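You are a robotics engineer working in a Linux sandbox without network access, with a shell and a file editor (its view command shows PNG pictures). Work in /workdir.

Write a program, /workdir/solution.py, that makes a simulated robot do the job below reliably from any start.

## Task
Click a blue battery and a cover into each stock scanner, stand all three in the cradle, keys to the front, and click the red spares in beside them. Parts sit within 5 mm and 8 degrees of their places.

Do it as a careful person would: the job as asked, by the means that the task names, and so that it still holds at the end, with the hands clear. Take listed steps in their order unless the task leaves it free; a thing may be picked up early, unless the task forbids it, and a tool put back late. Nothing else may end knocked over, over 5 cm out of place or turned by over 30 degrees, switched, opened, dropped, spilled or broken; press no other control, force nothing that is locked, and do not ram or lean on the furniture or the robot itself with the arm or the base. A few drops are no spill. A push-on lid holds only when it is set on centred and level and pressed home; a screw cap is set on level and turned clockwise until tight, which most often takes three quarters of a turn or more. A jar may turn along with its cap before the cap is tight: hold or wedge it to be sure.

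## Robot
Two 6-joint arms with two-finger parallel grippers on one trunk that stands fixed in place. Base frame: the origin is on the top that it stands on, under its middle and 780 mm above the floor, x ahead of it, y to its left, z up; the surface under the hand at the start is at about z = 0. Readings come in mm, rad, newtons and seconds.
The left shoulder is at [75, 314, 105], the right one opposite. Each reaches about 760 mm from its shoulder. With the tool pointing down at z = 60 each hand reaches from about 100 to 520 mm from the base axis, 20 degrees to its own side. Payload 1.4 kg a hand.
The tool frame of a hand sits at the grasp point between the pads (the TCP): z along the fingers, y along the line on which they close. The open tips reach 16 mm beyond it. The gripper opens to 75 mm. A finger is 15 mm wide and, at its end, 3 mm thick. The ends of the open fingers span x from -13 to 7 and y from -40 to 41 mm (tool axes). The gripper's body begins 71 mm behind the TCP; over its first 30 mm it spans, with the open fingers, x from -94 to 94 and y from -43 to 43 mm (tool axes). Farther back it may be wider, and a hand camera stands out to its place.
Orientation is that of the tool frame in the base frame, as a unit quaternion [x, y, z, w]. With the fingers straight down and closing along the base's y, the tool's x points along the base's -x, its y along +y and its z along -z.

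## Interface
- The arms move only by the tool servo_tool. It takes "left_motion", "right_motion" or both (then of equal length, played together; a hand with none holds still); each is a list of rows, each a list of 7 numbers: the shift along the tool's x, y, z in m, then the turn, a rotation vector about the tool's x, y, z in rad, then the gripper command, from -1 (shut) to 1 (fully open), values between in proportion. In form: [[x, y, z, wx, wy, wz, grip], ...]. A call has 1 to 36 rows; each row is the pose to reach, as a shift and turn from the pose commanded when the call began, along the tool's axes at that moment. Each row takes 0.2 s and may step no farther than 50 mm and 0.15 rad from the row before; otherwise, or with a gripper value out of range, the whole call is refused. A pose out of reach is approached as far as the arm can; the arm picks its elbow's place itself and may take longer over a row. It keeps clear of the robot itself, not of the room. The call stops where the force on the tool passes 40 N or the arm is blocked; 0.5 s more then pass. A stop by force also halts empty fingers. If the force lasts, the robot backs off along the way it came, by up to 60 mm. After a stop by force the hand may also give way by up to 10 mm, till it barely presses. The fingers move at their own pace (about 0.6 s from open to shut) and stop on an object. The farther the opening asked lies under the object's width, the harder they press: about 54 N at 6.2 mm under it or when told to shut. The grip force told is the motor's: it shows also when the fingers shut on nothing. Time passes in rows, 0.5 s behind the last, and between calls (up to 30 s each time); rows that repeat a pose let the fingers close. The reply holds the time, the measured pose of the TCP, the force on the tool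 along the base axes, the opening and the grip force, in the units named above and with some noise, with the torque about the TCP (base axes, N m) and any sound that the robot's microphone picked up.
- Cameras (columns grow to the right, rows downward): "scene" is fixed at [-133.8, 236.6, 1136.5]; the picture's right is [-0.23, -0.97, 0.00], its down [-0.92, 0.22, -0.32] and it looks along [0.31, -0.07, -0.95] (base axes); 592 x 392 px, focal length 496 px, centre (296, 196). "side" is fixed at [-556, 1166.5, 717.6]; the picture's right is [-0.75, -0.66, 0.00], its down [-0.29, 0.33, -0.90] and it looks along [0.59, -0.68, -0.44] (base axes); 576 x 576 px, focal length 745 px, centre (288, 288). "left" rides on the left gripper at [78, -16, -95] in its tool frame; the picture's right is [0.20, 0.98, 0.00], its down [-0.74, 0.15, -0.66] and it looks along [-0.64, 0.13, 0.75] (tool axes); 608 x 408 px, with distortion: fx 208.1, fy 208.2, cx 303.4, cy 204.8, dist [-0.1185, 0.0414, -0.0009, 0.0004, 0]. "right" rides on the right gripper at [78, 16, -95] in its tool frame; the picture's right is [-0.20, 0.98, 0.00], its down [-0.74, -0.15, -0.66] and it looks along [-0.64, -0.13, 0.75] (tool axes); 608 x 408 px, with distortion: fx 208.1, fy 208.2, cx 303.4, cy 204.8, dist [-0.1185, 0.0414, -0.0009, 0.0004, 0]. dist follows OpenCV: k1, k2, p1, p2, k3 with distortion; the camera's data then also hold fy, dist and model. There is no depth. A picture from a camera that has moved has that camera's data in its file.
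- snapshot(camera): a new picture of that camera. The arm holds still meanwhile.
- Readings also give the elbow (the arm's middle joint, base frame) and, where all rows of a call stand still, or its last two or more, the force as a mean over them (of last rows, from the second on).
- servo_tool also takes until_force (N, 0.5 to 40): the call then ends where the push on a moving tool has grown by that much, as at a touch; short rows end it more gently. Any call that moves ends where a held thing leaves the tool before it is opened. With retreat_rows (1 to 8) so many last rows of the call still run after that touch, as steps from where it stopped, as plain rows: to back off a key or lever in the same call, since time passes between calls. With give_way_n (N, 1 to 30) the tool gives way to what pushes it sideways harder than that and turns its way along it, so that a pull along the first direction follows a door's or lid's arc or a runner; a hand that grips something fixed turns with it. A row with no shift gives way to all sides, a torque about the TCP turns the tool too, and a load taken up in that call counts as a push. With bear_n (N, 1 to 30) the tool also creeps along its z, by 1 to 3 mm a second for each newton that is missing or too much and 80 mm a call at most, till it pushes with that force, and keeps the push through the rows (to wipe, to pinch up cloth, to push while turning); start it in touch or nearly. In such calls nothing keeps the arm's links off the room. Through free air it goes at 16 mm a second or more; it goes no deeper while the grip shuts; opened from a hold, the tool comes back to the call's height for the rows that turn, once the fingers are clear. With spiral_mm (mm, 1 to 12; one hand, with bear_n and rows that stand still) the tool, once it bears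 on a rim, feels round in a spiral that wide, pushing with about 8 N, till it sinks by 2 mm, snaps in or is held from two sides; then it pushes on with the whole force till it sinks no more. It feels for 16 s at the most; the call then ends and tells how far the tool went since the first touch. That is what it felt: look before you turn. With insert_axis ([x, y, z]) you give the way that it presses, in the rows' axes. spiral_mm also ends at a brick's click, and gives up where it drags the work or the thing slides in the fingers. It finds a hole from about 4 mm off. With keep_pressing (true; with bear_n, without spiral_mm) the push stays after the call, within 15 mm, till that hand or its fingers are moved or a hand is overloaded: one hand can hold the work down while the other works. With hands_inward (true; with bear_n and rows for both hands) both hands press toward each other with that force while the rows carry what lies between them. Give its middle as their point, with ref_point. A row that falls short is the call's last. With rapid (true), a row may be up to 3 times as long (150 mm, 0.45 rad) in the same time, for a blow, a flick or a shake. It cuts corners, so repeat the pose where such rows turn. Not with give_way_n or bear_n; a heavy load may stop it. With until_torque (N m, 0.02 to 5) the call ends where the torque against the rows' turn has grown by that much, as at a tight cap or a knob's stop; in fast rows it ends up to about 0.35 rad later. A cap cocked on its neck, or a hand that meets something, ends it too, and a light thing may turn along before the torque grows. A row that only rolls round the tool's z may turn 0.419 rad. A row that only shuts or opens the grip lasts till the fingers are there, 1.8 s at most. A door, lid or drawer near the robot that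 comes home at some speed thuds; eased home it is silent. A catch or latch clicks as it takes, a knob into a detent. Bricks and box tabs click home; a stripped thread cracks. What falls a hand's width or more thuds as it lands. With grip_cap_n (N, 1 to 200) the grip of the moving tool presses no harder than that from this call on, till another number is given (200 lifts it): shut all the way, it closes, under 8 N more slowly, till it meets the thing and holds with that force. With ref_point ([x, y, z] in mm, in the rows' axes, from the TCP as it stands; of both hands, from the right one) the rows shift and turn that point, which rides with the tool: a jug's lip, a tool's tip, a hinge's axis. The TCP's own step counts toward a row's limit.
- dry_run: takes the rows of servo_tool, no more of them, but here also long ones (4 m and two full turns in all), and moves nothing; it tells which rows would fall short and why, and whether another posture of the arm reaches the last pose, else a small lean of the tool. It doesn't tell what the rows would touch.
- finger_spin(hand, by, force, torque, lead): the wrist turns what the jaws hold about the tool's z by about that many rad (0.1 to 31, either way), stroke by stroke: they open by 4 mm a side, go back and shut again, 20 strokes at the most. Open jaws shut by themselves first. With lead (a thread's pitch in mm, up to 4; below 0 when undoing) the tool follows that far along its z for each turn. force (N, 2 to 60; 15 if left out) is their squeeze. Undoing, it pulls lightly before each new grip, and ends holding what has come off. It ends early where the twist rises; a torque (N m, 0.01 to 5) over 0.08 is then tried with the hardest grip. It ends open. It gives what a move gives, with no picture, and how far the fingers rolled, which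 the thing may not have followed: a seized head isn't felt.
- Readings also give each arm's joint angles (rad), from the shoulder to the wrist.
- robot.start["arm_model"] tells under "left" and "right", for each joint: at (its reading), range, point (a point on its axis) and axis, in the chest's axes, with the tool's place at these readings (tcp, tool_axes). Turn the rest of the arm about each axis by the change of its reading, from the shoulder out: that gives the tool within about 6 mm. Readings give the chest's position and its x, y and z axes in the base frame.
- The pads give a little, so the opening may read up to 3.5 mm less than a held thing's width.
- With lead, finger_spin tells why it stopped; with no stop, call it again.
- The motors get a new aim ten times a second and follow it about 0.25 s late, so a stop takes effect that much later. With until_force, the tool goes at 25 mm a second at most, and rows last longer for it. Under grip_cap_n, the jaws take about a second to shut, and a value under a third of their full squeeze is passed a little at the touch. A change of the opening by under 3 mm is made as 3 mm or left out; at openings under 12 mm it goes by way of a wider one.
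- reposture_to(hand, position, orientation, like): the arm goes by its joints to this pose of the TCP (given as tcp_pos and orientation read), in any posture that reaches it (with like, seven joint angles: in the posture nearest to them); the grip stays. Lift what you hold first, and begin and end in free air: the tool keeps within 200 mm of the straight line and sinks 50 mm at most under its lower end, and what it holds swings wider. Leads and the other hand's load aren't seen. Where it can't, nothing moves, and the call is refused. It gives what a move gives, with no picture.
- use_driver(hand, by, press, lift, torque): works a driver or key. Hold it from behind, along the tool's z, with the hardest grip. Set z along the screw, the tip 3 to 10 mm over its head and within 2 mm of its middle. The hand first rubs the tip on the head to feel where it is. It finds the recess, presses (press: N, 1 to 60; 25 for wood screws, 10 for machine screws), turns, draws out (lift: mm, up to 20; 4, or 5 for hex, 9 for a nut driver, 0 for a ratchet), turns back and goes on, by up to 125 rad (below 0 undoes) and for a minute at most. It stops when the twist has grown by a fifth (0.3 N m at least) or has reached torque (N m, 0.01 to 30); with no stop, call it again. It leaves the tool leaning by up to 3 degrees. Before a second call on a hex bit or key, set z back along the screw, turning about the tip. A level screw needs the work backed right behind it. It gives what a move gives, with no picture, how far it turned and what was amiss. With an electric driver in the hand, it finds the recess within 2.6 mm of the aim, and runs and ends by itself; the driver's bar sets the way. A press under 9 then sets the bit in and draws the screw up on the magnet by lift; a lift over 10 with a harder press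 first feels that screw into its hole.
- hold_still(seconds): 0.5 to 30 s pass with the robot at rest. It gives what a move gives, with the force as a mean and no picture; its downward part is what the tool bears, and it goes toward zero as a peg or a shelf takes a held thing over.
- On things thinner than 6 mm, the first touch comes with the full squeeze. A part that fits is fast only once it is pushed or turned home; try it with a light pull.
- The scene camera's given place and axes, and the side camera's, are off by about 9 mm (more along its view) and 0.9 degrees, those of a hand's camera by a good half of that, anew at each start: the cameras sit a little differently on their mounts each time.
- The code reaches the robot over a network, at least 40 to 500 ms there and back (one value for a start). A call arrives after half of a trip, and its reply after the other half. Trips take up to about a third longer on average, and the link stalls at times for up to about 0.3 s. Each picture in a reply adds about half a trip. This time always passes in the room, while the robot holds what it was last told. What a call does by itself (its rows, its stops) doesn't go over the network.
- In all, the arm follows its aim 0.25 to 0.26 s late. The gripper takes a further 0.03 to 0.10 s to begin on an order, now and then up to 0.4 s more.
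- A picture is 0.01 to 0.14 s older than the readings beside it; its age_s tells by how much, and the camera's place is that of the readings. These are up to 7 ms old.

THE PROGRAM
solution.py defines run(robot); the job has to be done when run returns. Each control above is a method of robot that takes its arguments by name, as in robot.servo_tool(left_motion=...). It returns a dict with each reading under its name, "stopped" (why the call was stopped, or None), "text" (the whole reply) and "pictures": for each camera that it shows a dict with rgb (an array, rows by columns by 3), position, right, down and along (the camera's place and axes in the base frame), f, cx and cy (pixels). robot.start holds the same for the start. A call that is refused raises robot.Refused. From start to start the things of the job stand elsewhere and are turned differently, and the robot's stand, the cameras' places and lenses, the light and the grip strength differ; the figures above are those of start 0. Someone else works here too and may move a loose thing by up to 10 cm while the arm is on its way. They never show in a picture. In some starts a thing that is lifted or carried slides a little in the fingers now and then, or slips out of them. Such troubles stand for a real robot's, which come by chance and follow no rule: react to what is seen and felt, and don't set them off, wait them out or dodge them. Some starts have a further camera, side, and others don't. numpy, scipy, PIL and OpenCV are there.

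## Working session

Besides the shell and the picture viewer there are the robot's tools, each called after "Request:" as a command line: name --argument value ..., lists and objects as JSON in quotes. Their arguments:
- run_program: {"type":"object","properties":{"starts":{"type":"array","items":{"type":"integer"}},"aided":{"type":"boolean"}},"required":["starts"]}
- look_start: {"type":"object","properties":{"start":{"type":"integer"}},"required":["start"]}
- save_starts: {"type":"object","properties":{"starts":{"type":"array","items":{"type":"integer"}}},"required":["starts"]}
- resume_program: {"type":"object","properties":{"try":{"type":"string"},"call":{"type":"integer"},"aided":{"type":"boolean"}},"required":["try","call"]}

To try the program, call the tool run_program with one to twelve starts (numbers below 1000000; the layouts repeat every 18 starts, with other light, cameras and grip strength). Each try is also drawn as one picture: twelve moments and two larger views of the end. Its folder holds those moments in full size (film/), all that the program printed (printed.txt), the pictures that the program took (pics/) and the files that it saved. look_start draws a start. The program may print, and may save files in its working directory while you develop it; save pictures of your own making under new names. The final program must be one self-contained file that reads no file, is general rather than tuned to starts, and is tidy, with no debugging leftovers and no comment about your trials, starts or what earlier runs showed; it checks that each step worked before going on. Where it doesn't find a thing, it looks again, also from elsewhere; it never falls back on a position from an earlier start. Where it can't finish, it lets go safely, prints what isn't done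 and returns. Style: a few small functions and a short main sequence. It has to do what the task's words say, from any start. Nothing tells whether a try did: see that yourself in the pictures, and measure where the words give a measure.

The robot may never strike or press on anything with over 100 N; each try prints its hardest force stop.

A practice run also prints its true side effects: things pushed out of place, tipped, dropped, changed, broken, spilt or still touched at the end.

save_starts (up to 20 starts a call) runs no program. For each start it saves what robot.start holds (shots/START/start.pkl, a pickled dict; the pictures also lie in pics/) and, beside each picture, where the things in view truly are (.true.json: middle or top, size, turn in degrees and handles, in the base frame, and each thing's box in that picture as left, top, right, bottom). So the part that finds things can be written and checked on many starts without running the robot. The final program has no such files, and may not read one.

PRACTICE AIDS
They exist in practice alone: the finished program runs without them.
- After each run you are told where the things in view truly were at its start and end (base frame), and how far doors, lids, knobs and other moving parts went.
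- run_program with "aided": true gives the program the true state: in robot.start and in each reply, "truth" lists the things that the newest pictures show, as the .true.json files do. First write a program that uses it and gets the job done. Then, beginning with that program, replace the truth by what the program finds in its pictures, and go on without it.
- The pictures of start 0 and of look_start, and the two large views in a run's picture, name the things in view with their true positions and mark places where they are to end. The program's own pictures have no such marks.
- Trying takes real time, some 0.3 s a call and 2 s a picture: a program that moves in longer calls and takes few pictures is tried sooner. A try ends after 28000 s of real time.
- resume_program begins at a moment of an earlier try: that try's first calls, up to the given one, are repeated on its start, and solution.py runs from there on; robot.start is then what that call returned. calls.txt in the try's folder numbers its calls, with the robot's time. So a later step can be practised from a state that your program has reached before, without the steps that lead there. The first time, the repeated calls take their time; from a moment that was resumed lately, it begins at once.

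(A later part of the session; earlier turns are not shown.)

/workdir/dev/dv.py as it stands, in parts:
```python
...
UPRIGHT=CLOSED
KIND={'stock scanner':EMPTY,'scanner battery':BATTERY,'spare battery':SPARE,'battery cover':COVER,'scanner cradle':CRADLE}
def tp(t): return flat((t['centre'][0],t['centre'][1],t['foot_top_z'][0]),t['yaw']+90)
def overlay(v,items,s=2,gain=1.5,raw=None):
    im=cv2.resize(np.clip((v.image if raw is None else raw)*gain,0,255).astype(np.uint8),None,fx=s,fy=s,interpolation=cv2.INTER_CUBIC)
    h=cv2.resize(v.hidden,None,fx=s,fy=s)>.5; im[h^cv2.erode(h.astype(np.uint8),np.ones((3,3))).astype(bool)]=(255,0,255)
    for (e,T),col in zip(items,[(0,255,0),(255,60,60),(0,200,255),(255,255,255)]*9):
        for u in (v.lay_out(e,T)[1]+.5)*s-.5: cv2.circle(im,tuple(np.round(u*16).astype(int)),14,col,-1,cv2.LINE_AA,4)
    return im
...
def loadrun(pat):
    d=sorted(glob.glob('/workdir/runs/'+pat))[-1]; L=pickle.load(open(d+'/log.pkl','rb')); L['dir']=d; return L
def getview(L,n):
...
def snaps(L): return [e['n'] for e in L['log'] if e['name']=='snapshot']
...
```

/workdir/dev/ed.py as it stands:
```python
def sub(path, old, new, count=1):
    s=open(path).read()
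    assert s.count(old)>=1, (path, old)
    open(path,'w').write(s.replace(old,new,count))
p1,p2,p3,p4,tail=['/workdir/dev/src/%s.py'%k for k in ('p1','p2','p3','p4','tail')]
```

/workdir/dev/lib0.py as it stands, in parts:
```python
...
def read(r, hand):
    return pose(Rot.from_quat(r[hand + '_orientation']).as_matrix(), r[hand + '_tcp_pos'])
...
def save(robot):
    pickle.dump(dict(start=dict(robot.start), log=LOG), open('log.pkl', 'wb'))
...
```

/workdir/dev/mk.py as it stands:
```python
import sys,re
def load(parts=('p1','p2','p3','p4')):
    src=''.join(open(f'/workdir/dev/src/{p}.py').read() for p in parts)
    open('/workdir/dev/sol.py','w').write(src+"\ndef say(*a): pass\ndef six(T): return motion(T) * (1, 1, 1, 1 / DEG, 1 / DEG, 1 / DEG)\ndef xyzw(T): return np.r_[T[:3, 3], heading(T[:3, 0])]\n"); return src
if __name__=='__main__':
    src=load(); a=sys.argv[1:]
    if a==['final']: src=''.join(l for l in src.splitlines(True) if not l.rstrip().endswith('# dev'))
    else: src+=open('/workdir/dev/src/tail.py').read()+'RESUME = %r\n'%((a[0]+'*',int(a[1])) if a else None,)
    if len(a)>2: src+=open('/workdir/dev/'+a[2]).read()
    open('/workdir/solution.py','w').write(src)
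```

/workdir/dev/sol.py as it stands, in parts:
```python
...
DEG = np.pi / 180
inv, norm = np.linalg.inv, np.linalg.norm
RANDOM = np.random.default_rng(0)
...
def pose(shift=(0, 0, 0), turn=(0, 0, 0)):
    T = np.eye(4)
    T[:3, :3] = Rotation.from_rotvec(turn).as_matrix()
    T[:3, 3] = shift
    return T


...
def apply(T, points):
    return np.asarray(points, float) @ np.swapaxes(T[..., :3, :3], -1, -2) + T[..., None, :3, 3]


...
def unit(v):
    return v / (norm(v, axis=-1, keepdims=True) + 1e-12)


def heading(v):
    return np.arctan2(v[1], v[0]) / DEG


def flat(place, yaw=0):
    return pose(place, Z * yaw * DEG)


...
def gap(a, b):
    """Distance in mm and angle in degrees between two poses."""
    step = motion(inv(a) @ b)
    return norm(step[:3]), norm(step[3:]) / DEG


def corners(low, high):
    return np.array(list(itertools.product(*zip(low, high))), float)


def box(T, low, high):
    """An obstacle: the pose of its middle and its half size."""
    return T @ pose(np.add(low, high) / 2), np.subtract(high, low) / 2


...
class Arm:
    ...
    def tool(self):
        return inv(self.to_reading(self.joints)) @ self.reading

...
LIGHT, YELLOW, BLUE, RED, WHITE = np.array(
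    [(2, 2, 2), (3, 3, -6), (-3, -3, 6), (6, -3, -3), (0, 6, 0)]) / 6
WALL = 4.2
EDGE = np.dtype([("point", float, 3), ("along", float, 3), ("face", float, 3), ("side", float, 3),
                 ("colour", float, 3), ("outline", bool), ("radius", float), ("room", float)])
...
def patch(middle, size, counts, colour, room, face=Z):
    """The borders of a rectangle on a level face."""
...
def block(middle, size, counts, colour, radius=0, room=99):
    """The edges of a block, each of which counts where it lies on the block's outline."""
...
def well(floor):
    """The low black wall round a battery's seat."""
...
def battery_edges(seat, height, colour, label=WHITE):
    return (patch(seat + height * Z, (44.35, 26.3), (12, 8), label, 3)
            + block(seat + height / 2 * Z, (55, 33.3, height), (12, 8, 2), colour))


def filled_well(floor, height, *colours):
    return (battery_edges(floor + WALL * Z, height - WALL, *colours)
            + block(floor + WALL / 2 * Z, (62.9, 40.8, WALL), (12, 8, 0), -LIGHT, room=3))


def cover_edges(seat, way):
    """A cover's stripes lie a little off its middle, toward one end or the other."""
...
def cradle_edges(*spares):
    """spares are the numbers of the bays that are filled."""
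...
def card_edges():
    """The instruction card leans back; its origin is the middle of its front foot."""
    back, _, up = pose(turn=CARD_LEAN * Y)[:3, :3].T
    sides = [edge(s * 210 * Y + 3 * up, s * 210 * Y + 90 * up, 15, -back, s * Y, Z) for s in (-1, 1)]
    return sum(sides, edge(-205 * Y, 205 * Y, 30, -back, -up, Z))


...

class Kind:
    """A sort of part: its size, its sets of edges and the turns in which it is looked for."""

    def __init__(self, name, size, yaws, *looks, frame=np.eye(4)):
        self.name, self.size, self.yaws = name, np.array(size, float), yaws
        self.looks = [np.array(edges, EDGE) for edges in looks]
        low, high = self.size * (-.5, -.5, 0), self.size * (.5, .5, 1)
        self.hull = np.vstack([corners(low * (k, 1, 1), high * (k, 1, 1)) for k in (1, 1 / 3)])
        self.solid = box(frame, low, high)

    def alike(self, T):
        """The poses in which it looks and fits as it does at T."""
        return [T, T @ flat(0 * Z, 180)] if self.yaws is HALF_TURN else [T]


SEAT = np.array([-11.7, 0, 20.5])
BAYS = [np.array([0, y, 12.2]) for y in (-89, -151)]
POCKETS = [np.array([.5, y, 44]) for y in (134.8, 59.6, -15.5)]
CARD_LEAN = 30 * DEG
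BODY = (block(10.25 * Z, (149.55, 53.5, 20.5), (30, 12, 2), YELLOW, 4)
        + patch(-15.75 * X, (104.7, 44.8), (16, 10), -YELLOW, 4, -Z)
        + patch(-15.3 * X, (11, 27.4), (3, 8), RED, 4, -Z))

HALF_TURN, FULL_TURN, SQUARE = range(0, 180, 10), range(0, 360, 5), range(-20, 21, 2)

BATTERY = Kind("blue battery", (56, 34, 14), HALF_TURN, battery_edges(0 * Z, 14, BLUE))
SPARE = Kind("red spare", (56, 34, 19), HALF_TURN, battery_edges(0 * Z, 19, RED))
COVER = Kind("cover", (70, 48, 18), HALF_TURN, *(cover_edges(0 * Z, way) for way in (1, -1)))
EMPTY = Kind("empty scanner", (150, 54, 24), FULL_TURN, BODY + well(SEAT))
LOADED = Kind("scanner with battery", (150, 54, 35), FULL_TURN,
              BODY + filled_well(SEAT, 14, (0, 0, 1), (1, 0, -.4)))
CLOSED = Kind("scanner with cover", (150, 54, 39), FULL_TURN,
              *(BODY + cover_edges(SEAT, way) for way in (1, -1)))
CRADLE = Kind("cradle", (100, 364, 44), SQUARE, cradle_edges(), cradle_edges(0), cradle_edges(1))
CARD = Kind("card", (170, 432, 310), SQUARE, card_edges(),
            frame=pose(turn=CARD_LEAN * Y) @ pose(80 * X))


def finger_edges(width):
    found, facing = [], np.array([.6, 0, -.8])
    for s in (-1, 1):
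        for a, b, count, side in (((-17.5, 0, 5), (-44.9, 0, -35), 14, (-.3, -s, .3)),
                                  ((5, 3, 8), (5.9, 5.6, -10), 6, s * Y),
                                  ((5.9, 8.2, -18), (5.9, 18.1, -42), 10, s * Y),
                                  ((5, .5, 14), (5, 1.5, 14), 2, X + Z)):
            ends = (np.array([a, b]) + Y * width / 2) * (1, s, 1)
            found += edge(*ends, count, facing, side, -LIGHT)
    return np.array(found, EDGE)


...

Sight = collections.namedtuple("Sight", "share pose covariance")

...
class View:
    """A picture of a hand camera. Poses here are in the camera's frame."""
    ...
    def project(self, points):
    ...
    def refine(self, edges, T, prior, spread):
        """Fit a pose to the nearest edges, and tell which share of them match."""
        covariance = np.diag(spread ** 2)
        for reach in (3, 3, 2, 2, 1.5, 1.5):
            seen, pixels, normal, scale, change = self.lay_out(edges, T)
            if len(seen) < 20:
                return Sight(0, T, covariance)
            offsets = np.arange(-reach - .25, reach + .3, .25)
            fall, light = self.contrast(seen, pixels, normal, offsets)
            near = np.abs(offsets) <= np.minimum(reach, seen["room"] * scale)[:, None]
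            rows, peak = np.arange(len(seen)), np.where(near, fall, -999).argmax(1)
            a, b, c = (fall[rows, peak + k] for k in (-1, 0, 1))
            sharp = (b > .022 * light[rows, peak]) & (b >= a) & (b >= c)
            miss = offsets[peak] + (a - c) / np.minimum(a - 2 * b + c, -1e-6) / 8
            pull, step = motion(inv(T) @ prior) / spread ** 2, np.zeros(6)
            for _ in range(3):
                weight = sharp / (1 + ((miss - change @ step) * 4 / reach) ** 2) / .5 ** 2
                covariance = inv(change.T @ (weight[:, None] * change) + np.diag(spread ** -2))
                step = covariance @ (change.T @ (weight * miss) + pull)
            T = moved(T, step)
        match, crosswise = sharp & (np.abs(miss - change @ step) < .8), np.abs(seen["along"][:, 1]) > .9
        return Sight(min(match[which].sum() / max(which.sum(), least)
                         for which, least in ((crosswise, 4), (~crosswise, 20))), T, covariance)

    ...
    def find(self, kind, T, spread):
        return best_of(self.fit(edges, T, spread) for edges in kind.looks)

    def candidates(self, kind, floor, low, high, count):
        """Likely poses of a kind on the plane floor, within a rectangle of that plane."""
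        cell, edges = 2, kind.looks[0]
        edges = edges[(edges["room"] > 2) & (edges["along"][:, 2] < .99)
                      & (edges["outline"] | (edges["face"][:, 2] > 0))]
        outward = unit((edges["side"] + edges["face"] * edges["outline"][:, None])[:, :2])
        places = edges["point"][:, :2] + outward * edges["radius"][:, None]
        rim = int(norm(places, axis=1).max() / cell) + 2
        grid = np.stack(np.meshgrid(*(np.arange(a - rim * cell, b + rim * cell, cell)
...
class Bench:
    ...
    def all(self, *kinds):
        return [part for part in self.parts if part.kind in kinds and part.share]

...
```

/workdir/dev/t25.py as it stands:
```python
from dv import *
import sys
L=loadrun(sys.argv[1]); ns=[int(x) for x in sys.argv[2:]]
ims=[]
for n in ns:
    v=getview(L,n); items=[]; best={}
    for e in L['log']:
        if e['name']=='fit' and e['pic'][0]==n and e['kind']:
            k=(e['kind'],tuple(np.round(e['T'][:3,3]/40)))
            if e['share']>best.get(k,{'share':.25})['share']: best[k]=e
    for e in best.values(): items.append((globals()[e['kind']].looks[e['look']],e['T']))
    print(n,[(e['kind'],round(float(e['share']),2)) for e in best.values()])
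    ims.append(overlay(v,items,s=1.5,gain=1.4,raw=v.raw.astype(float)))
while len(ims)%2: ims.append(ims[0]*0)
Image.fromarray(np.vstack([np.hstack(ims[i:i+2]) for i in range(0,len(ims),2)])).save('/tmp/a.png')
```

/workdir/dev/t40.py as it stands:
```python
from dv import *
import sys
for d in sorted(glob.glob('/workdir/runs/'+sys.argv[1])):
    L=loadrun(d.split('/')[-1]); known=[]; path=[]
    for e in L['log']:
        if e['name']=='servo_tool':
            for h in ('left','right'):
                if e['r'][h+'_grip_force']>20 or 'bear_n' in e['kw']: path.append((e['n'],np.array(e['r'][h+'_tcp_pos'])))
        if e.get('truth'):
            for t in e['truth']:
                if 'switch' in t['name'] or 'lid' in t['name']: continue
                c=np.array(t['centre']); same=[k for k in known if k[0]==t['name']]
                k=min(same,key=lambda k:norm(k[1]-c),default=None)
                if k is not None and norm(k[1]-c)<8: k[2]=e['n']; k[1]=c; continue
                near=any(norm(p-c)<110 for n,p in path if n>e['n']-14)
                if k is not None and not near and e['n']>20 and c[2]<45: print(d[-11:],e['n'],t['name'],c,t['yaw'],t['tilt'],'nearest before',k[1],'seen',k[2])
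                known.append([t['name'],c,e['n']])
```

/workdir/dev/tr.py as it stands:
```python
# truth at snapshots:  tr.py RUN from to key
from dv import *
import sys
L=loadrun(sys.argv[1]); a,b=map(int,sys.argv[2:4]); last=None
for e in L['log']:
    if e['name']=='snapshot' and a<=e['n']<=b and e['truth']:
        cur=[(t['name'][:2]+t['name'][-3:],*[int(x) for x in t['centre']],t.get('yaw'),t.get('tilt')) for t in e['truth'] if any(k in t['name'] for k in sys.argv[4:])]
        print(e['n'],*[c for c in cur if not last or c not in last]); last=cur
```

```bash
cd /workdir/dev; sed -n 398,412p ../runs/024_start10/dev.txt | cut -c1-170; python3 tr.py 024_start10 440 470 stock; grep -h "REJ" ../runs/02[24]*/dev.txt | cut -c1-150; rm -f /tmp/a.png; python3 t25.py 024_start10 457 636 638 640
```

```text
[450] track scanner with cover 0.79
[450]   obs scanner with cover [219.8 -15.6   7.4 -89.1] miss [ 1.1  0.1 -0.  -0.7 -0.5 -0.1] chi 4 0 dq [-0.5 -0.2  1.1 -1.1 -0.3 -0.6]
[453]     right t=900 {'until_force': 5} p [218.2, -16.4, 67.0] F [0.0, -1.2, 1.0] w 0.0 | stopped in row 3 (right hand): TOUCH
[453] pull touch [ 1.6 -0.8  1.  -0.  -0.1  0.2]
[454]     right t=905 {'bear_n': 2} p [218.9, -105.0, 61.8] F [-0.4, 1.3, 0.0] w 0.0 | 
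[454] pull end [91.2 -4.1 -4.5 -0.8 -0.1  0.1]
[457] locate scanner with cover 0.22
[457] TROUBLE the scanner with cover is not where it was
[457] STEP stand
[460]  note scanner with cover 0.81 [223.3 -23.1   2.4 -89.9]
[460]   obs scanner with cover [ 219.7 -104.7    6.   -89.3] miss [-81.6   4.7  -3.6   1.1   0.2  -0.6] chi 4 0 dq [-0.4 -0.3  1.  -0.8 -0.6 -0.6]
[460]  note scanner with cover 0.75 [132.   -7.1  -4.9 -87.4]
[460]   obs scanner with cover [129.1  -6.2  -0.  -88.1] miss [ 1.   2.9 -4.8 -2.2 -0.3  0.7] chi 19 1 dq [-0.4 -0.2  1.  -0.6 -0.9 -0.6]
[460]  note scanner with cover 0.71 [292.7  -0.8   4.  -88.6]
[460]   obs scanner with cover [285.6  -5.9   8.1 -88.1] miss [-4.9  7.2 -4.1  1.9  1.6 -0.6] chi 24 0 dq [-0.2 -0.7  0.8 -0.4 -1.1 -0.6]
444 ('stner', 285, -8, 21, -179.0, 0) ('stner', 129, -6, 13, -178.0, 0) ('stner', 214, -20, 21, 180.0, 0)
448
450
457 ('stner', 215, -25, 21, 180.0, 0)
460
464
466
[14]   obs REJECTED red spare [ 302.1 -289.6    6.7   -1.9] miss [ 2.8 -3.5 -5.5 -7.6 -3.2  0.5] chi 41
[16]   obs REJECTED blue battery [ 298.3 -159.7    5.6    1.6] miss [  1.6   5.6 -13.1   6.8   2.4   1.6] chi 33
[518]   obs REJECTED scanner with cover [176.2 128.2   6.  -50.7] miss [ 0.   0.   5.   8.8 -7.7  0.6] chi 36
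[518]   obs REJECTED scanner with cover [176.2 128.2   6.  -50.7] miss [ 0.   0.   5.   8.8 -7.7  0.6] chi 36
[537]   obs REJECTED scanner with cover [176.  127.8   6.  -51.2] miss [ 0.  -0.   5.8  9.  -8.3  0.7] chi 44
[537]   obs REJECTED scanner with cover [176.  127.8   6.  -51.2] miss [ 0.  -0.   5.8  9.  -8.3  0.7] chi 44
[556]   obs REJECTED scanner with cover [175.5 127.4   6.  -51.2] miss [ 0.   0.   6.1  9.2 -8.4  0.7] chi 46
[556]   obs REJECTED scanner with cover [175.5 127.4   6.  -51.2] miss [ 0.   0.   6.1  9.2 -8.4  0.7] chi 46
[575]   obs REJECTED scanner with cover [175.8 128.8   6.  -50.4] miss [-0.   0.   4.7  8.8 -7.9  0.6] chi 37
[575]   obs REJECTED scanner with cover [175.8 128.8   6.  -50.4] miss [-0.   0.   4.7  8.8 -7.9  0.6] chi 37
[594]   obs REJECTED scanner with cover [175.6 128.6   6.  -50.9] miss [-0.  -0.   5.3  9.2 -8.   0.6] chi 42
[594]   obs REJECTED scanner with cover [175.6 128.6   6.  -50.9] miss [-0.  -0.   5.3  9.2 -8.   0.6] chi 42
[4]   obs REJECTED empty scanner [280.3 585.1   5.9  91. ] miss [-25.1   2.5   0.7   0.5   1.4 179.3] chi 14304
[47]   obs REJECTED empty scanner [421.  540.6   4.2   2.6] miss [-56.   30.2   3.1   0.3   0.8   0.4] chi 200
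[60]   obs REJECTED empty scanner [434.9 628.1   2.6  -3.4] miss [-42.8 -28.6   2.7   0.2   1.1   0.3] chi 164
457 [('CLOSED', 0.63), ('CLOSED', 0.65), ('CLOSED', 0.55), ('CLOSED', 0.81), ('CLOSED', 0.35), ('CLOSED', 0.3), ('CLOSED', 0.31)]
636 [('SPARE', 0.38), ('SPARE', 0.28), ('SPARE', 0.28), ('SPARE', 0.54), ('SPARE', 0.37), ('SPARE', 0.34)]
638 [('SPARE', 0.48), ('SPARE', 0.29)]
640 [('SPARE', 0.48), ('SPARE', 0.5), ('SPARE', 0.38)]
```

View /tmp/a.png

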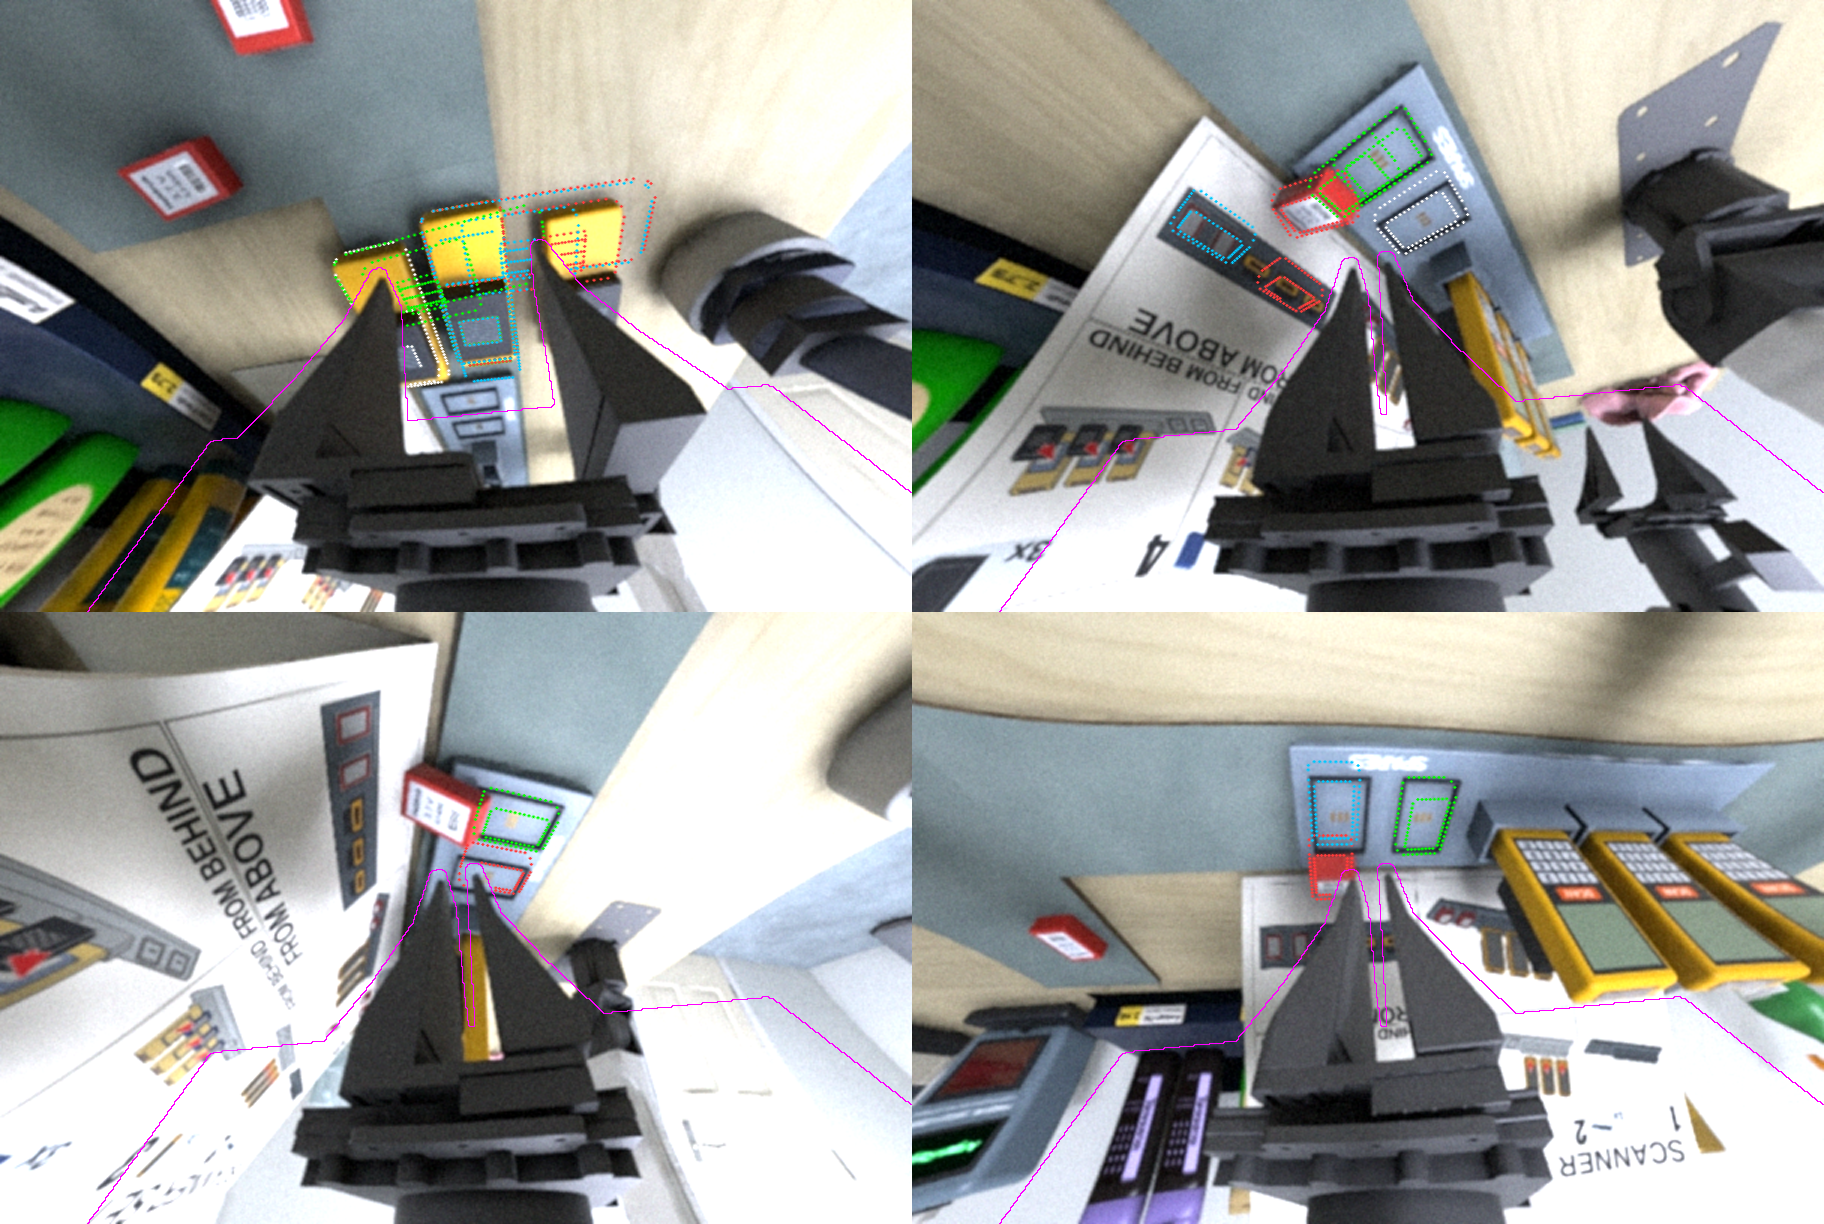

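```bash
cd /workdir/dev; cp -r src src_c5
cat > e.py <<'EOF'
from ed import *
s=open(p2).read()
a=s.index('class Kind:'); b=s.index('def finger_edges')
s=s[:a]+'''class Kind:
    """A sort of part: its body, the hump on that (foot and size) and its sets of edges."""

    def __init__(self, name, size, *looks, hump=None, frame=np.eye(4)):
        self.name, self.size, self.is_scanner = name, np.array(size, float), "scanner" in name
        self.looks = [np.array(edges, EDGE) for edges in looks]
        blocks = [(0 * Z, self.size), (0 * Z, self.size * (1 / 3, 1, 1))] + [hump] * bool(hump)
        spans = [foot + np.multiply(size, ((-.5, -.5, 0), (.5, .5, 1))) for foot, size in blocks]
        self.hull = np.vstack([corners(*span) for span in spans])
        self.solids = [box(frame, *span) for span in spans[::2]]

    def alike(self, T):
        """The poses in which it looks and fits as it does at T."""
        return [T] if len(self.solids) > 1 else [T, T @ flat(0 * Z, 180)]

    def resting(self, turns):
        """Its poses, so turned, when it touches a level floor with its middle over the origin."""
        points, poses = apply(turns, self.hull), np.array(turns)
        poses[..., :3, 3] -= points.min(-2) + np.ptp(points, axis=-2) * (.5, .5, 0)
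        return poses


SEAT = np.array([-11.7, 0, 20.5])
BAYS = [np.array([0, y, 12.2]) for y in (-89, -151)]
POCKETS = [np.array([.5, y, 44]) for y in (134.8, 59.6, -15.5)]
CARD_LEAN = 30 * DEG
BODY = (block(10.25 * Z, (149.55, 53.5, 20.5), (30, 12, 2), YELLOW, 4)
        + patch(-15.75 * X, (104.7, 44.8), (16, 10), -YELLOW, 4, -Z)
        + patch(-15.3 * X, (11, 27.4), (3, 8), RED, 4, -Z))

BATTERY = Kind("blue battery", (56, 34, 14), battery_edges(0 * Z, 14, BLUE))
SPARE = Kind("red spare", (56, 34, 19), battery_edges(0 * Z, 19, RED))
COVER = Kind("cover", (70, 48, 18), *(cover_edges(0 * Z, way) for way in (1, -1)))
EMPTY = Kind("empty scanner", (150, 54, 20.5), BODY + well(SEAT), hump=(SEAT, (63, 41, WALL)))
LOADED = Kind("scanner with battery", EMPTY.size,
              BODY + filled_well(SEAT, 14, (0, 0, 1), (1, 0, -.4)), hump=(SEAT, (63, 41, 14)))
CLOSED = Kind("scanner with cover", EMPTY.size, *(BODY + cover_edges(SEAT, way) for way in (1, -1)),
              hump=(SEAT, COVER.size))
CRADLE = Kind("cradle", (100, 364, 16), cradle_edges(), cradle_edges(0), cradle_edges(1),
              hump=(POCKETS[1] * (1, 1, 0), (36, 220, 44)))
CARD = Kind("card", (170, 432, 310), card_edges(), frame=pose(turn=CARD_LEAN * Y) @ pose(80 * X))

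RESTS = [pose(turn=turn * 90 * DEG) for turn in (0 * X, 2 * X, X, -X, Y, -Y)]


def rest_of(T):
    """The turn that lays a part on the side which is the lowest at T."""
    return max(RESTS, key=lambda rest: rest[2] @ (*T[2, :3], 0))


'''+s[b:]
s=s.replace('"share pose covariance")','"share pose covariance support")')
s=s.replace("return Sight(0, T, covariance)","return Sight(0, T, covariance, 0)")
s=s.replace('''        return Sight(min(match[which].sum() / max(which.sum(), least)
                         for which, least in ((crosswise, 4), (~crosswise, 20))), T, covariance)''','''        share = min(match[which].sum() / max(which.sum(), least)
                    for which, least in ((crosswise, 4), (~crosswise, 20)))
        return Sight(share, T, covariance, match.sum() - (~match).sum())''')
s=s[:s.index("    def candidates(")]+'''    def edge_maps(self, colours):
        """For each colour and each of 16 ways in the picture, how sharply it falls off that way."""
        image, maps = cv2.GaussianBlur(self.image, (5, 5), .8), []
        ways = np.float32([flat(0 * Z, k * 22.5)[:2, 0] for k in range(16)])
        for colour in np.float32(colours):
            level, light = image @ colour, image.mean(2) + 15
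            fall = -np.stack(np.gradient(level)[::-1], -1)
            strength = np.tanh(np.maximum(norm(fall, axis=-1) / light - .01, 0) / .05)
            if abs(colour.sum()) < .01 and colour @ YELLOW > -1:
                strength *= cv2.dilate(np.uint8(level > .15 * light), np.ones((5, 5)))
            maps += [strength * np.maximum(unit(fall) @ way, 0) ** 4 * (self.hidden == 0)
                     for way in ways]
        return maps

    def agreement(self, edges, layers, poses, maps):
        """For each of many poses, by how much the edges found outweigh the edges missing."""
        eye = inv(poses)[:, None, :3, 3]
        rays = edges["point"] - eye
        front, flank = (np.einsum("nmi,mi->nm", rays, edges[key]) < 0 for key in ("face", "side"))
        seen = np.where(edges["outline"], front != flank, front)
        seen &= (eye[..., 2] > SEAT[2] / 2) | (edges["point"][:, 2] < SEAT[2] - 1)
        n, m = np.nonzero(seen)
        out, turns = unit(np.cross(edges["along"][m], rays[n, m])), poses[n, :3, :3]
        outward = edges["side"] + edges["face"] * edges["outline"][:, None]
        out *= np.sign((out * outward[m]).sum(1))[:, None]
        points = np.einsum("nij,nj->ni", turns, rays[n, m] + out * edges["radius"][m, None])
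        way = np.rint(heading(np.einsum("nij,nj->in", turns, out)) / 22.5).astype(int) % 16
        u, v = np.clip(np.rint(self.project(points)), 0, np.array(maps.shape[:0:-1]) - 1).astype(int).T
        return np.bincount(n, maps[16 * layers[m] + way, v, u], len(poses))

    def candidates(self, kind, poses, spread, count):
        """Breed the likeliest poses of a kind from many guesses, by steps of about spread."""
        edges = kind.looks[0][kind.looks[0]["room"] > 2][::2]
        colours, layers = np.unique(edges["colour"], axis=0, return_inverse=True)
        sharp, blind = self.edge_maps(colours), np.pad(self.hidden[1:-1, 1:-1], 1, constant_values=1)
        for reach in (9, 7, 5, 5, 3, 3, 1):
            maps = np.array([np.where(blind, -.1, cv2.blur(cv2.dilate(one, np.ones((reach, reach))),
                                                           (reach, reach)) - .35) for one in sharp])
            scores = np.concatenate([self.agreement(edges, layers, poses[k:k + 2000], maps)
                                     for k in range(0, len(poses), 2000)])
            poses = poses[np.argsort(-scores)]
            niches = np.c_[poses[:, :3, 3] / 25, poses[:, :3, 0] * 2, poses[:, :3, 2] * 2] // 1
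            best = poses[np.sort(np.unique(niches, axis=0, return_index=True)[1])[:15 * reach]]
            steps = RANDOM.normal(size=(len(best), 400 // reach, 6)) * spread * reach / 9
            steps[:, 0] = 0
            poses = (best[:, None] @ pose(steps[..., :3], steps[..., 3:] * DEG)).reshape(-1, 4, 4)
        return best[:count]
'''
open(p2,'w').write(s)
sub(p1,'''    T = np.eye(4)
    T[:3, :3] = Rotation.from_rotvec(turn).as_matrix()
    T[:3, 3] = shift
    return T
''','''    many = np.broadcast_shapes(np.shape(shift), np.shape(turn))[:-1]
    T = np.tile(np.eye(4), (*many, 1, 1))
    turns = Rotation.from_rotvec(np.reshape(turn, (-1, 3))).as_matrix()
    T[..., :3, :3], T[..., :3, 3] = turns.reshape(*np.shape(turn), 3), shift
    return T
''')
EOF
python3 e.py
cat > t41.py <<'EOF'
# dropped-part search on logged pictures: t41.py RUN KIND x y n...
from dv import *
import sys
L=loadrun(sys.argv[1]); kind=globals()[sys.argv[2]]; mid=np.array([*map(float,sys.argv[3:5]),6]); ims=[]
def guesses(kind,middle,radius,n=30000):
    rests=np.array(RESTS)[RANDOM.choice(6,n,p=(.4,.2,.15,.15,.05,.05))]
    lean=pose(turn=RANDOM.normal(size=(n,3))*(1,1,0)*RANDOM.uniform(0,25*DEG,(n,1)))
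    place=middle*(1,1,0)+RANDOM.uniform(-1,1,(n,3))*(radius,radius,0)+Z*(4+RANDOM.exponential(8,(n,1)))
    return pose(place,Z*RANDOM.uniform(0,2*np.pi,(n,1)))@kind.resting(lean@rests)
for n in map(int,sys.argv[5:]):
    if n not in snaps(L): continue
    v=getview(L,n); cam=v.tool@v.mount; t=time.time()
    c=v.candidates(kind,inv(cam)@guesses(kind,mid,130),np.array([5,5,5,7,7,7]),12); t1=time.time()-t
    ss=sorted((v.find(kind,T,(3,3,3,4,4,4)) for T in c),key=lambda s:-s.support)
    print(n,'%.1f %.1f'%(t1,time.time()-t),[(round(float(s.share),2),int(s.support),*apply(cam@s.pose,[kind.size*Z/2])[0].round().astype(int).tolist(),int(np.arccos((cam@s.pose)[2,2])/DEG)) for s in ss[:4]])
    ims.append(overlay(v,[(kind.looks[0],s.pose) for s in ss[:1]],s=1,gain=1.2,raw=v.raw.astype(float))[:300])
while len(ims)%3: ims.append(ims[0]*0)
Image.fromarray(np.vstack([np.hstack(ims[i:i+3]) for i in range(0,len(ims),3)])).save('/tmp/a.png')
EOF
rm -f /tmp/a.png; python3 t41.py 024_start10 SPARE 268 150 $(seq 636 649); python3 tr.py 024_start10 636 650 spare
```

```text
636 1.1 1.3 [(0.94, 70, 299, 119, 30, 26), (0.94, 70, 299, 119, 31, 26), (0.94, 70, 299, 119, 31, 26), (0.94, 69, 299, 119, 32, 26)]
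638 1.2 1.3 [(0.96, 80, 297, 118, 31, 27), (0.97, 80, 297, 118, 32, 28), (0.96, 78, 297, 118, 31, 27), (0.96, 78, 297, 119, 31, 27)]
640 1.5 2.1 [(0.69, 26, 295, 283, 52, 88), (0.69, 26, 297, 286, 54, 89), (0.69, 26, 294, 283, 51, 88), (0.69, 26, 295, 284, 52, 89)]
642 1.4 1.8 [(0.9, 24, 241, 248, 60, 114), (0.86, 23, 240, 243, 61, 113), (0.65, 19, 233, 244, 74, 113), (0.71, 17, 241, 247, 62, 112)]
644 1.5 1.7 [(0.92, 76, 300, 119, 32, 27), (0.92, 76, 300, 119, 32, 27), (0.9, 74, 300, 119, 31, 27), (0.9, 74, 300, 119, 31, 27)]
646 1.6 2.4 [(0.81, 70, 293, 120, 31, 28), (0.81, 70, 293, 120, 31, 28), (0.81, 70, 293, 120, 31, 28), (0.81, 70, 293, 120, 31, 28)]
649 1.6 1.7 [(0.96, 63, 302, 113, 30, 26), (0.95, 62, 301, 113, 30, 26), (0.95, 62, 301, 113, 31, 26), (0.93, 61, 301, 113, 32, 26)]
636 ('spery', 295, 114, 30, -89.0, 28) ('spery', 381, -160, 18, -85.0, 0)
638
640
642
644
646
649
```

```bash
cd /workdir/dev; python3 t41.py 022_start2 CLOSED 250 150 $(seq 455 460) $(seq 499 519) | cut -c1-170
cat > t42.py <<'EOF'
# flat survey regression against the truth
from dv import *
import sys
def guesses(kind,middle,radius,n=20000):
    place=middle*(1,1,0)+RANDOM.uniform(-1,1,(n,3))*(radius,radius,0)+6*Z
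    return pose(place,Z*RANDOM.uniform(-1,1,(n,1))*(np.pi if kind not in (CRADLE,CARD) else .4))
NAME={EMPTY:'stock scanner',BATTERY:'scanner battery',SPARE:'spare battery',COVER:'battery cover',CRADLE:'scanner cradle',CARD:'leaflet'}
tot={}
for d in sorted(glob.glob('/workdir/runs/'+sys.argv[1])):
    L=loadrun(d.split('/')[-1]); end=next(int(l[1:l.index(']')]) for l in open(d+'/dev.txt') if 'STEP lay_out' in l)
    for n in snaps(L):
        if n>end: break
        v=getview(L,n); cam=v.tool@v.mount; mid=v.tool[:3,3]+160*v.tool[:3,2]/-v.tool[2,2]
        for name in {e['kind'] for e in L['log'] if e['name']=='fit' and e['pic'][0]==n and e['kind']}:
            kind=globals()[name]; t=time.time()
            def dedupe(ss):
                out=[]
                for s in sorted(ss,key=lambda s:-s[0]):
                    if s[0]>.68 and all(norm(s[1][:3,3]-o[1][:3,3])>35 for o in out): out.append(s)
                return out
            old=dedupe([(e['share'],e['T']) for e in L['log'] if e['name']=='fit' and e['pic'][0]==n and e['kind']==name])
            c=v.candidates(kind,inv(cam)@guesses(kind,mid,190),np.array([6,6,0,0,0,6.]),15)
            cs=[]
            for T in c:
                if all(max(gap(T,o))>20 for x in cs for o in kind.alike(x)): cs.append(T)
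            new=dedupe([v.find(kind,T,(5,5,5,2,2,4))[:2] for T in cs[:6]])
            both=sum(any(norm(a[1][:3,3]-b[1][:3,3])<15 for b in new) for a in old)
            r=tot.setdefault(name,np.zeros(5)); r+=(both,len(old)-both,len(new)-both,1,time.time()-t)
            if len(old)!=both or len(new)!=both: print(d[-8:],n,name,'old',[(round(float(a),2),*(cam@T)[:2,3].astype(int).tolist()) for a,T in old],'new',[(round(float(a),2),*(cam@T)[:2,3].astype(int).tolist()) for a,T in new])
print(tot)
EOF
python3 t42.py '024_*' | cut -c1-220
```

```text
458 2.6 3.9 [(0.7, 92, 145, 61, 55, 143), (0.73, 71, 146, 60, 56, 143), (0.73, 68, 145, 59, 56, 143), (0.69, 65, 146, 55, 58, 143)]
502 2.5 3.9 [(0.59, 67, 239, 263, 87, 89), (0.59, 67, 240, 272, 84, 89), (0.57, 55, 240, 270, 84, 89), (0.54, 24, 192, 99, 26, 41)]
504 2.9 3.0 [(0.0, 0, 260, 94, 60, 107), (0.0, 0, 192, 154, 62, 21), (0.0, 0, 194, 154, 64, 22), (0.0, 0, 257, 107, 51, 154)]
506 3.3 4.3 [(0.33, 24, 361, 149, 47, 90), (0.33, 23, 361, 148, 48, 90), (0.33, 22, 360, 146, 49, 90), (0.33, 19, 362, 151, 46, 90)]
508 3.8 5.8 [(0.15, 19, 191, 36, 58, 33), (0.1, 17, 193, 41, 54, 34), (0.27, 7, 187, 84, 32, 39), (0.3, 5, 187, 82, 33, 39)]
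510 3.7 5.1 [(0.14, 55, 345, 175, 43, 34), (0.47, 39, 357, 190, 58, 73), (0.05, 36, 342, 171, 48, 148), (0.0, 30, 345, 190, 42, 153)]
512 3.7 3.8 [(0.0, 0, 348, 49, 59, 151), (0.0, 0, 348, 48, 58, 152), (0.0, 0, 168, 119, 74, 23), (0.0, 0, 166, 116, 71, 24)]
514 3.7 5.9 [(0.82, 99, 173, 128, 18, 13), (0.82, 98, 173, 124, 21, 13), (0.82, 98, 173, 123, 21, 13), (0.82, 97, 173, 127, 18, 13)]
516 3.5 3.6 [(0.0, 0, 352, 38, 40, 146), (0.0, 0, 214, 140, 37, 25), (0.0, 0, 189, 64, 61, 28), (0.0, 0, 189, 60, 64, 28)]
518 3.7 5.5 [(0.76, 71, 174, 126, 24, 13), (0.76, 71, 174, 127, 23, 13), (0.76, 71, 174, 126, 24, 13), (0.76, 71, 174, 127, 23, 13)]
4_start0 16 COVER old [(0.83, 383, -245), (0.72, 390, -163)] new [(0.76, 382, -246)]
_start10 12 SPARE old [(0.7, 374, -159)] new []
_start10 14 COVER old [(0.91, 464, -161), (0.85, 468, -245), (0.85, 380, -246)] new [(0.91, 464, -161), (0.85, 468, -245)]
_start11 2 EMPTY old [(0.82, 203, 581)] new [(0.85, 374, 620), (0.82, 203, 581)]
_start11 10 COVER old [(0.7, 483, -225)] new []
_start11 10 SPARE old [(1.0, 317, -223), (1.0, 393, -142)] new [(1.0, 317, -224)]
_start11 12 COVER old [(0.95, 463, -246), (0.83, 460, -164)] new [(0.95, 463, -246), (0.85, 460, -164), (0.72, 606, -266)]
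_start12 8 CRADLE old [(0.88, 246, 269)] new [(0.88, 247, 269), (0.7, 244, 327)]
4_start5 2 EMPTY old [(0.81, 195, 601)] new [(0.8, 195, 601), (0.76, 412, 640)]
4_start7 10 COVER old [(0.75, 483, -253)] new [(0.75, 483, -253), (0.71, 392, -251)]
4_start7 10 BATTERY old [(1.0, 300, -150), (1.0, 231, -164), (1.0, 233, -246)] new [(1.0, 231, -164), (1.0, 300, -150)]
4_start7 12 COVER old [(0.96, 488, -152), (0.93, 489, -244), (0.92, 401, -244)] new [(0.98, 488, -152), (0.93, 488, -244)]
4_start8 12 COVER old [(0.98, 484, -157), (0.89, 487, -240), (0.88, 400, -241)] new [(1.0, 484, -157), (0.89, 487, -240)]
4_start9 10 BATTERY old [(1.0, 322, -150), (1.0, 225, -166), (0.97, 234, -237)] new [(1.0, 225, -166), (1.0, 322, -150)]
{'EMPTY': array([31.  ,  0.  ,  2.  , 16.  , 55.47]), 'CRADLE': array([ 15.  ,   0.  ,   1.  ,  15.  , 109.69]), 'CARD': array([8.  , 0.  , 0.  , 8.  , 8.95]), 'COVER': array([42.  ,  5.  ,  2.  , 24.  , 40.67]), 'BATTER
```

View /tmp/a.png

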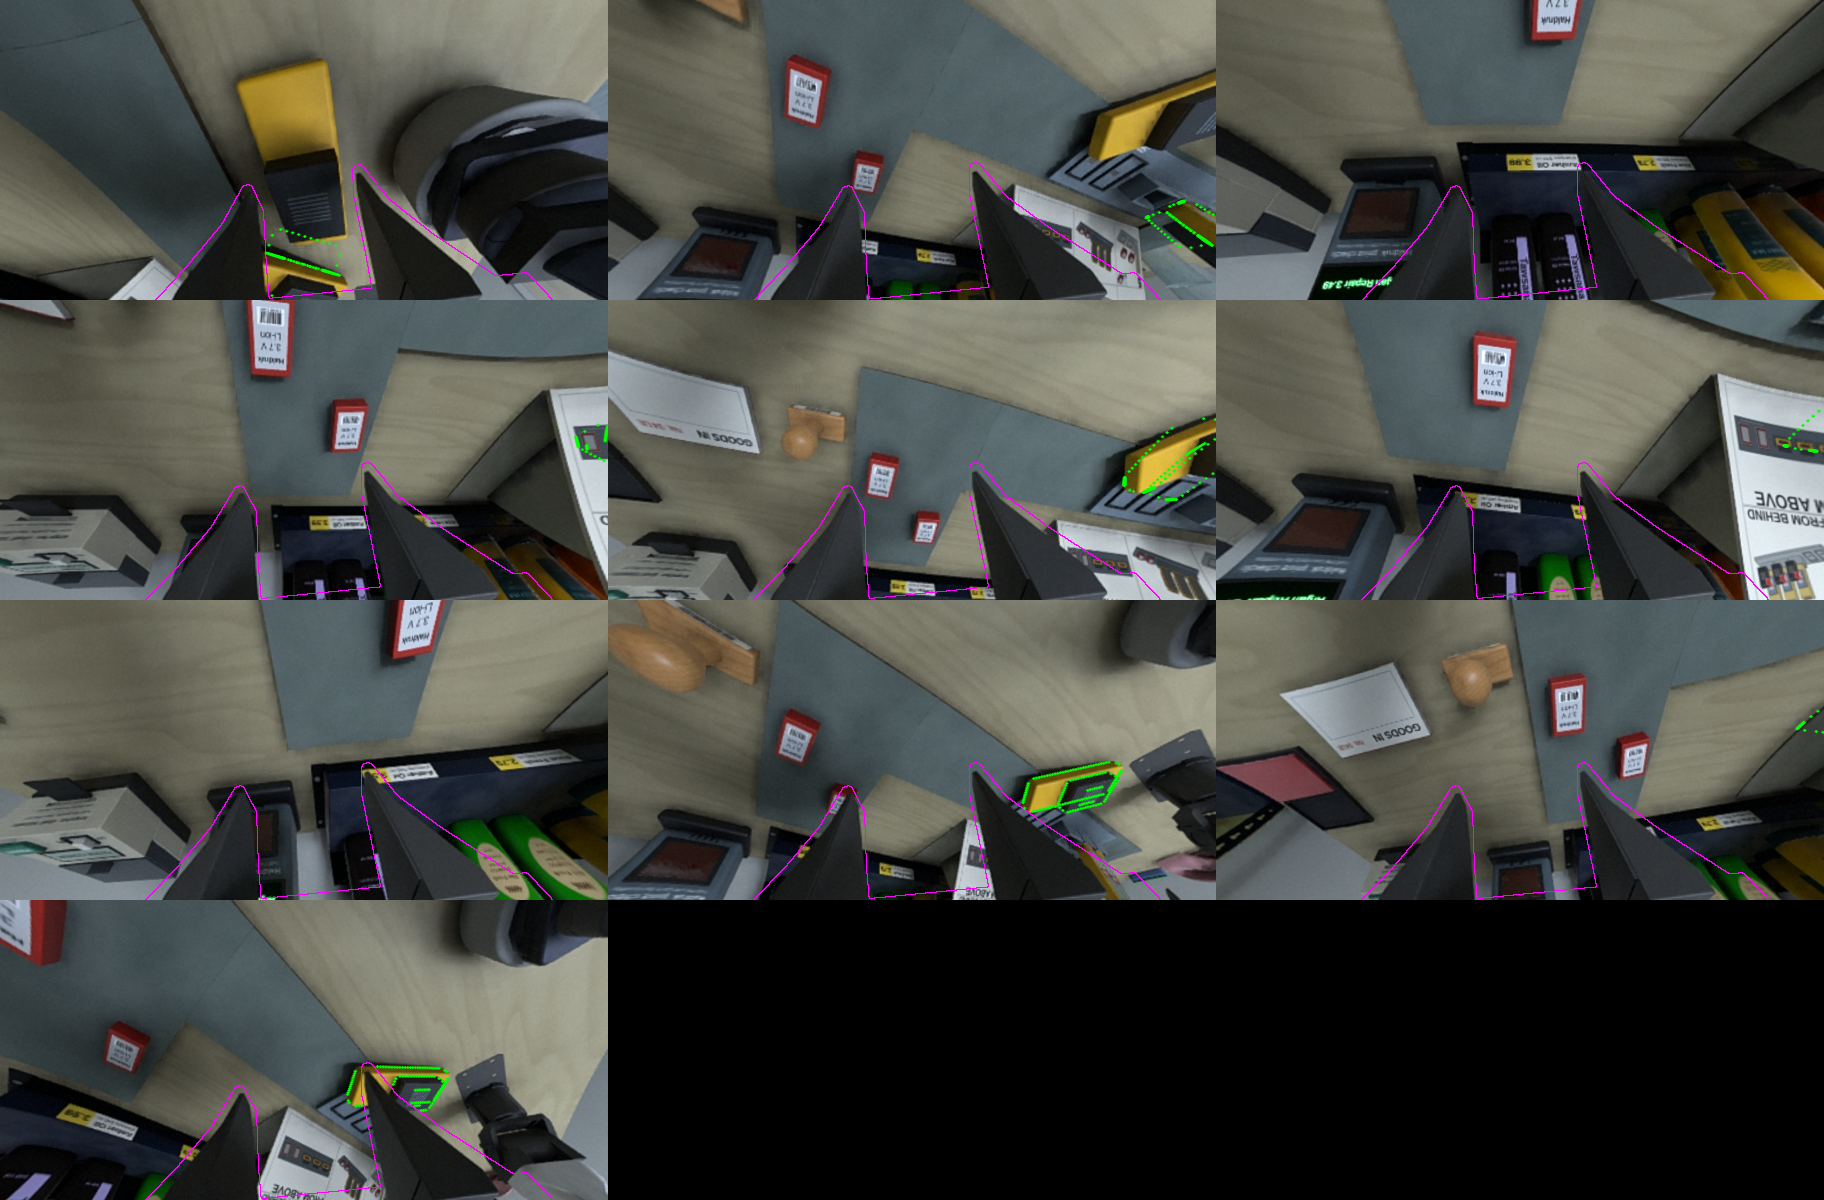

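```bash
cd /workdir/dev; grep -B7 -A2 "^\[47\]   obs REJ\|^\[60\]   obs REJ" ../runs/02[24]*/dev.txt | sed 's/..\/runs\///; s/\/dev.txt//' | cut -c1-150; sed -i "s/ and e\['n'\]>20//" t40.py; python3 t40.py '024_*' | grep -v " [0-9] \|(1[0-9]) " | cut -c1-130 | head
```

```text
024_start12-[38] inhand empty scanner 0.80 [-0.1  0.  -0.6  0.2  0.2 -0.2] 0.70 [-0.3 -0.  -0.4  0.   0.3 -0.2]
024_start12-[40]     left t=108 {'until_force': 8} p [207.1, -15.6, 27.5] F [-0.5, 0.6, -0.4] w 53.4 | stopped in row 3 (left hand): TOUCH
024_start12-[40] put [-0.3  0.   0.2  0.  -0.1 -0. ]
024_start12-[43] locate empty scanner 0.99
024_start12-[43]   obs empty scanner [209.2  -9.8   6.  -89. ] miss [ 0.3 -2.2  0.9 -2.  -0.7 -0.2] chi 6 0 dq [ 0.1  0.6 -0.3  1.4  1.4 -0.4]
024_start12-[43] STEP lay_out
024_start12-[47] locate empty scanner 0.17
024_start12:[47]   obs REJECTED empty scanner [421.  540.6   4.2   2.6] miss [-56.   30.2   3.1   0.3   0.8   0.4] chi 200
024_start12-[47]   obs empty scanner [363.7 568.2   6.    3. ] miss [ 0.   0.   1.3  0.3  0.8 -0. ] chi 1 0 dq [ 0.1  0.6 -0.3  1.4  2.  -0.3]
024_start12-[50] locate empty scanner 0.81
--
024_start5-[52]     left t=125 {'until_force': 8} p [285.1, -26.7, 30.7] F [-0.6, 1.4, -1.7] w 53.5 | stopped in row 3 (left hand): TOUCH
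024_start5-[52] put [-0.3 -1.   2.4 -0.6 -0.  -0.2]
024_start5-[55] locate empty scanner 0.81
024_start5-[55]   obs empty scanner [280.  -15.5   6.  -90.4] miss [-0.1 -2.3  3.4 -2.7 -1.1  0.3] chi 15 0 dq [ 0.5  0.5 -0.3 -0.8 -2.2 -0.2]
024_start5-[55] STEP lay_out
024_start5-[55] pull [-90.  -31.5  -0. ] [-27.8  -5.   36.    0.  165.    0. ]
024_start5-[60] locate empty scanner 0.11
024_start5:[60]   obs REJECTED empty scanner [434.9 628.1   2.6  -3.4] miss [-42.8 -28.6   2.7   0.2   1.1   0.3] chi 164
024_start5-[60]   obs empty scanner [390.6 602.    6.   -3.1] miss [-0.   0.  -0.6  0.2  1.1 -0. ] chi 2 0 dq [ 0.4  0.5 -0.3 -0.9 -1.6 -0.4]
024_start5-[63] locate empty scanner 0.68
024_start10 636 spare battery [295. 114.  30.] -89.0 28 nearest before [ 381. -160.   18.] seen 630
```

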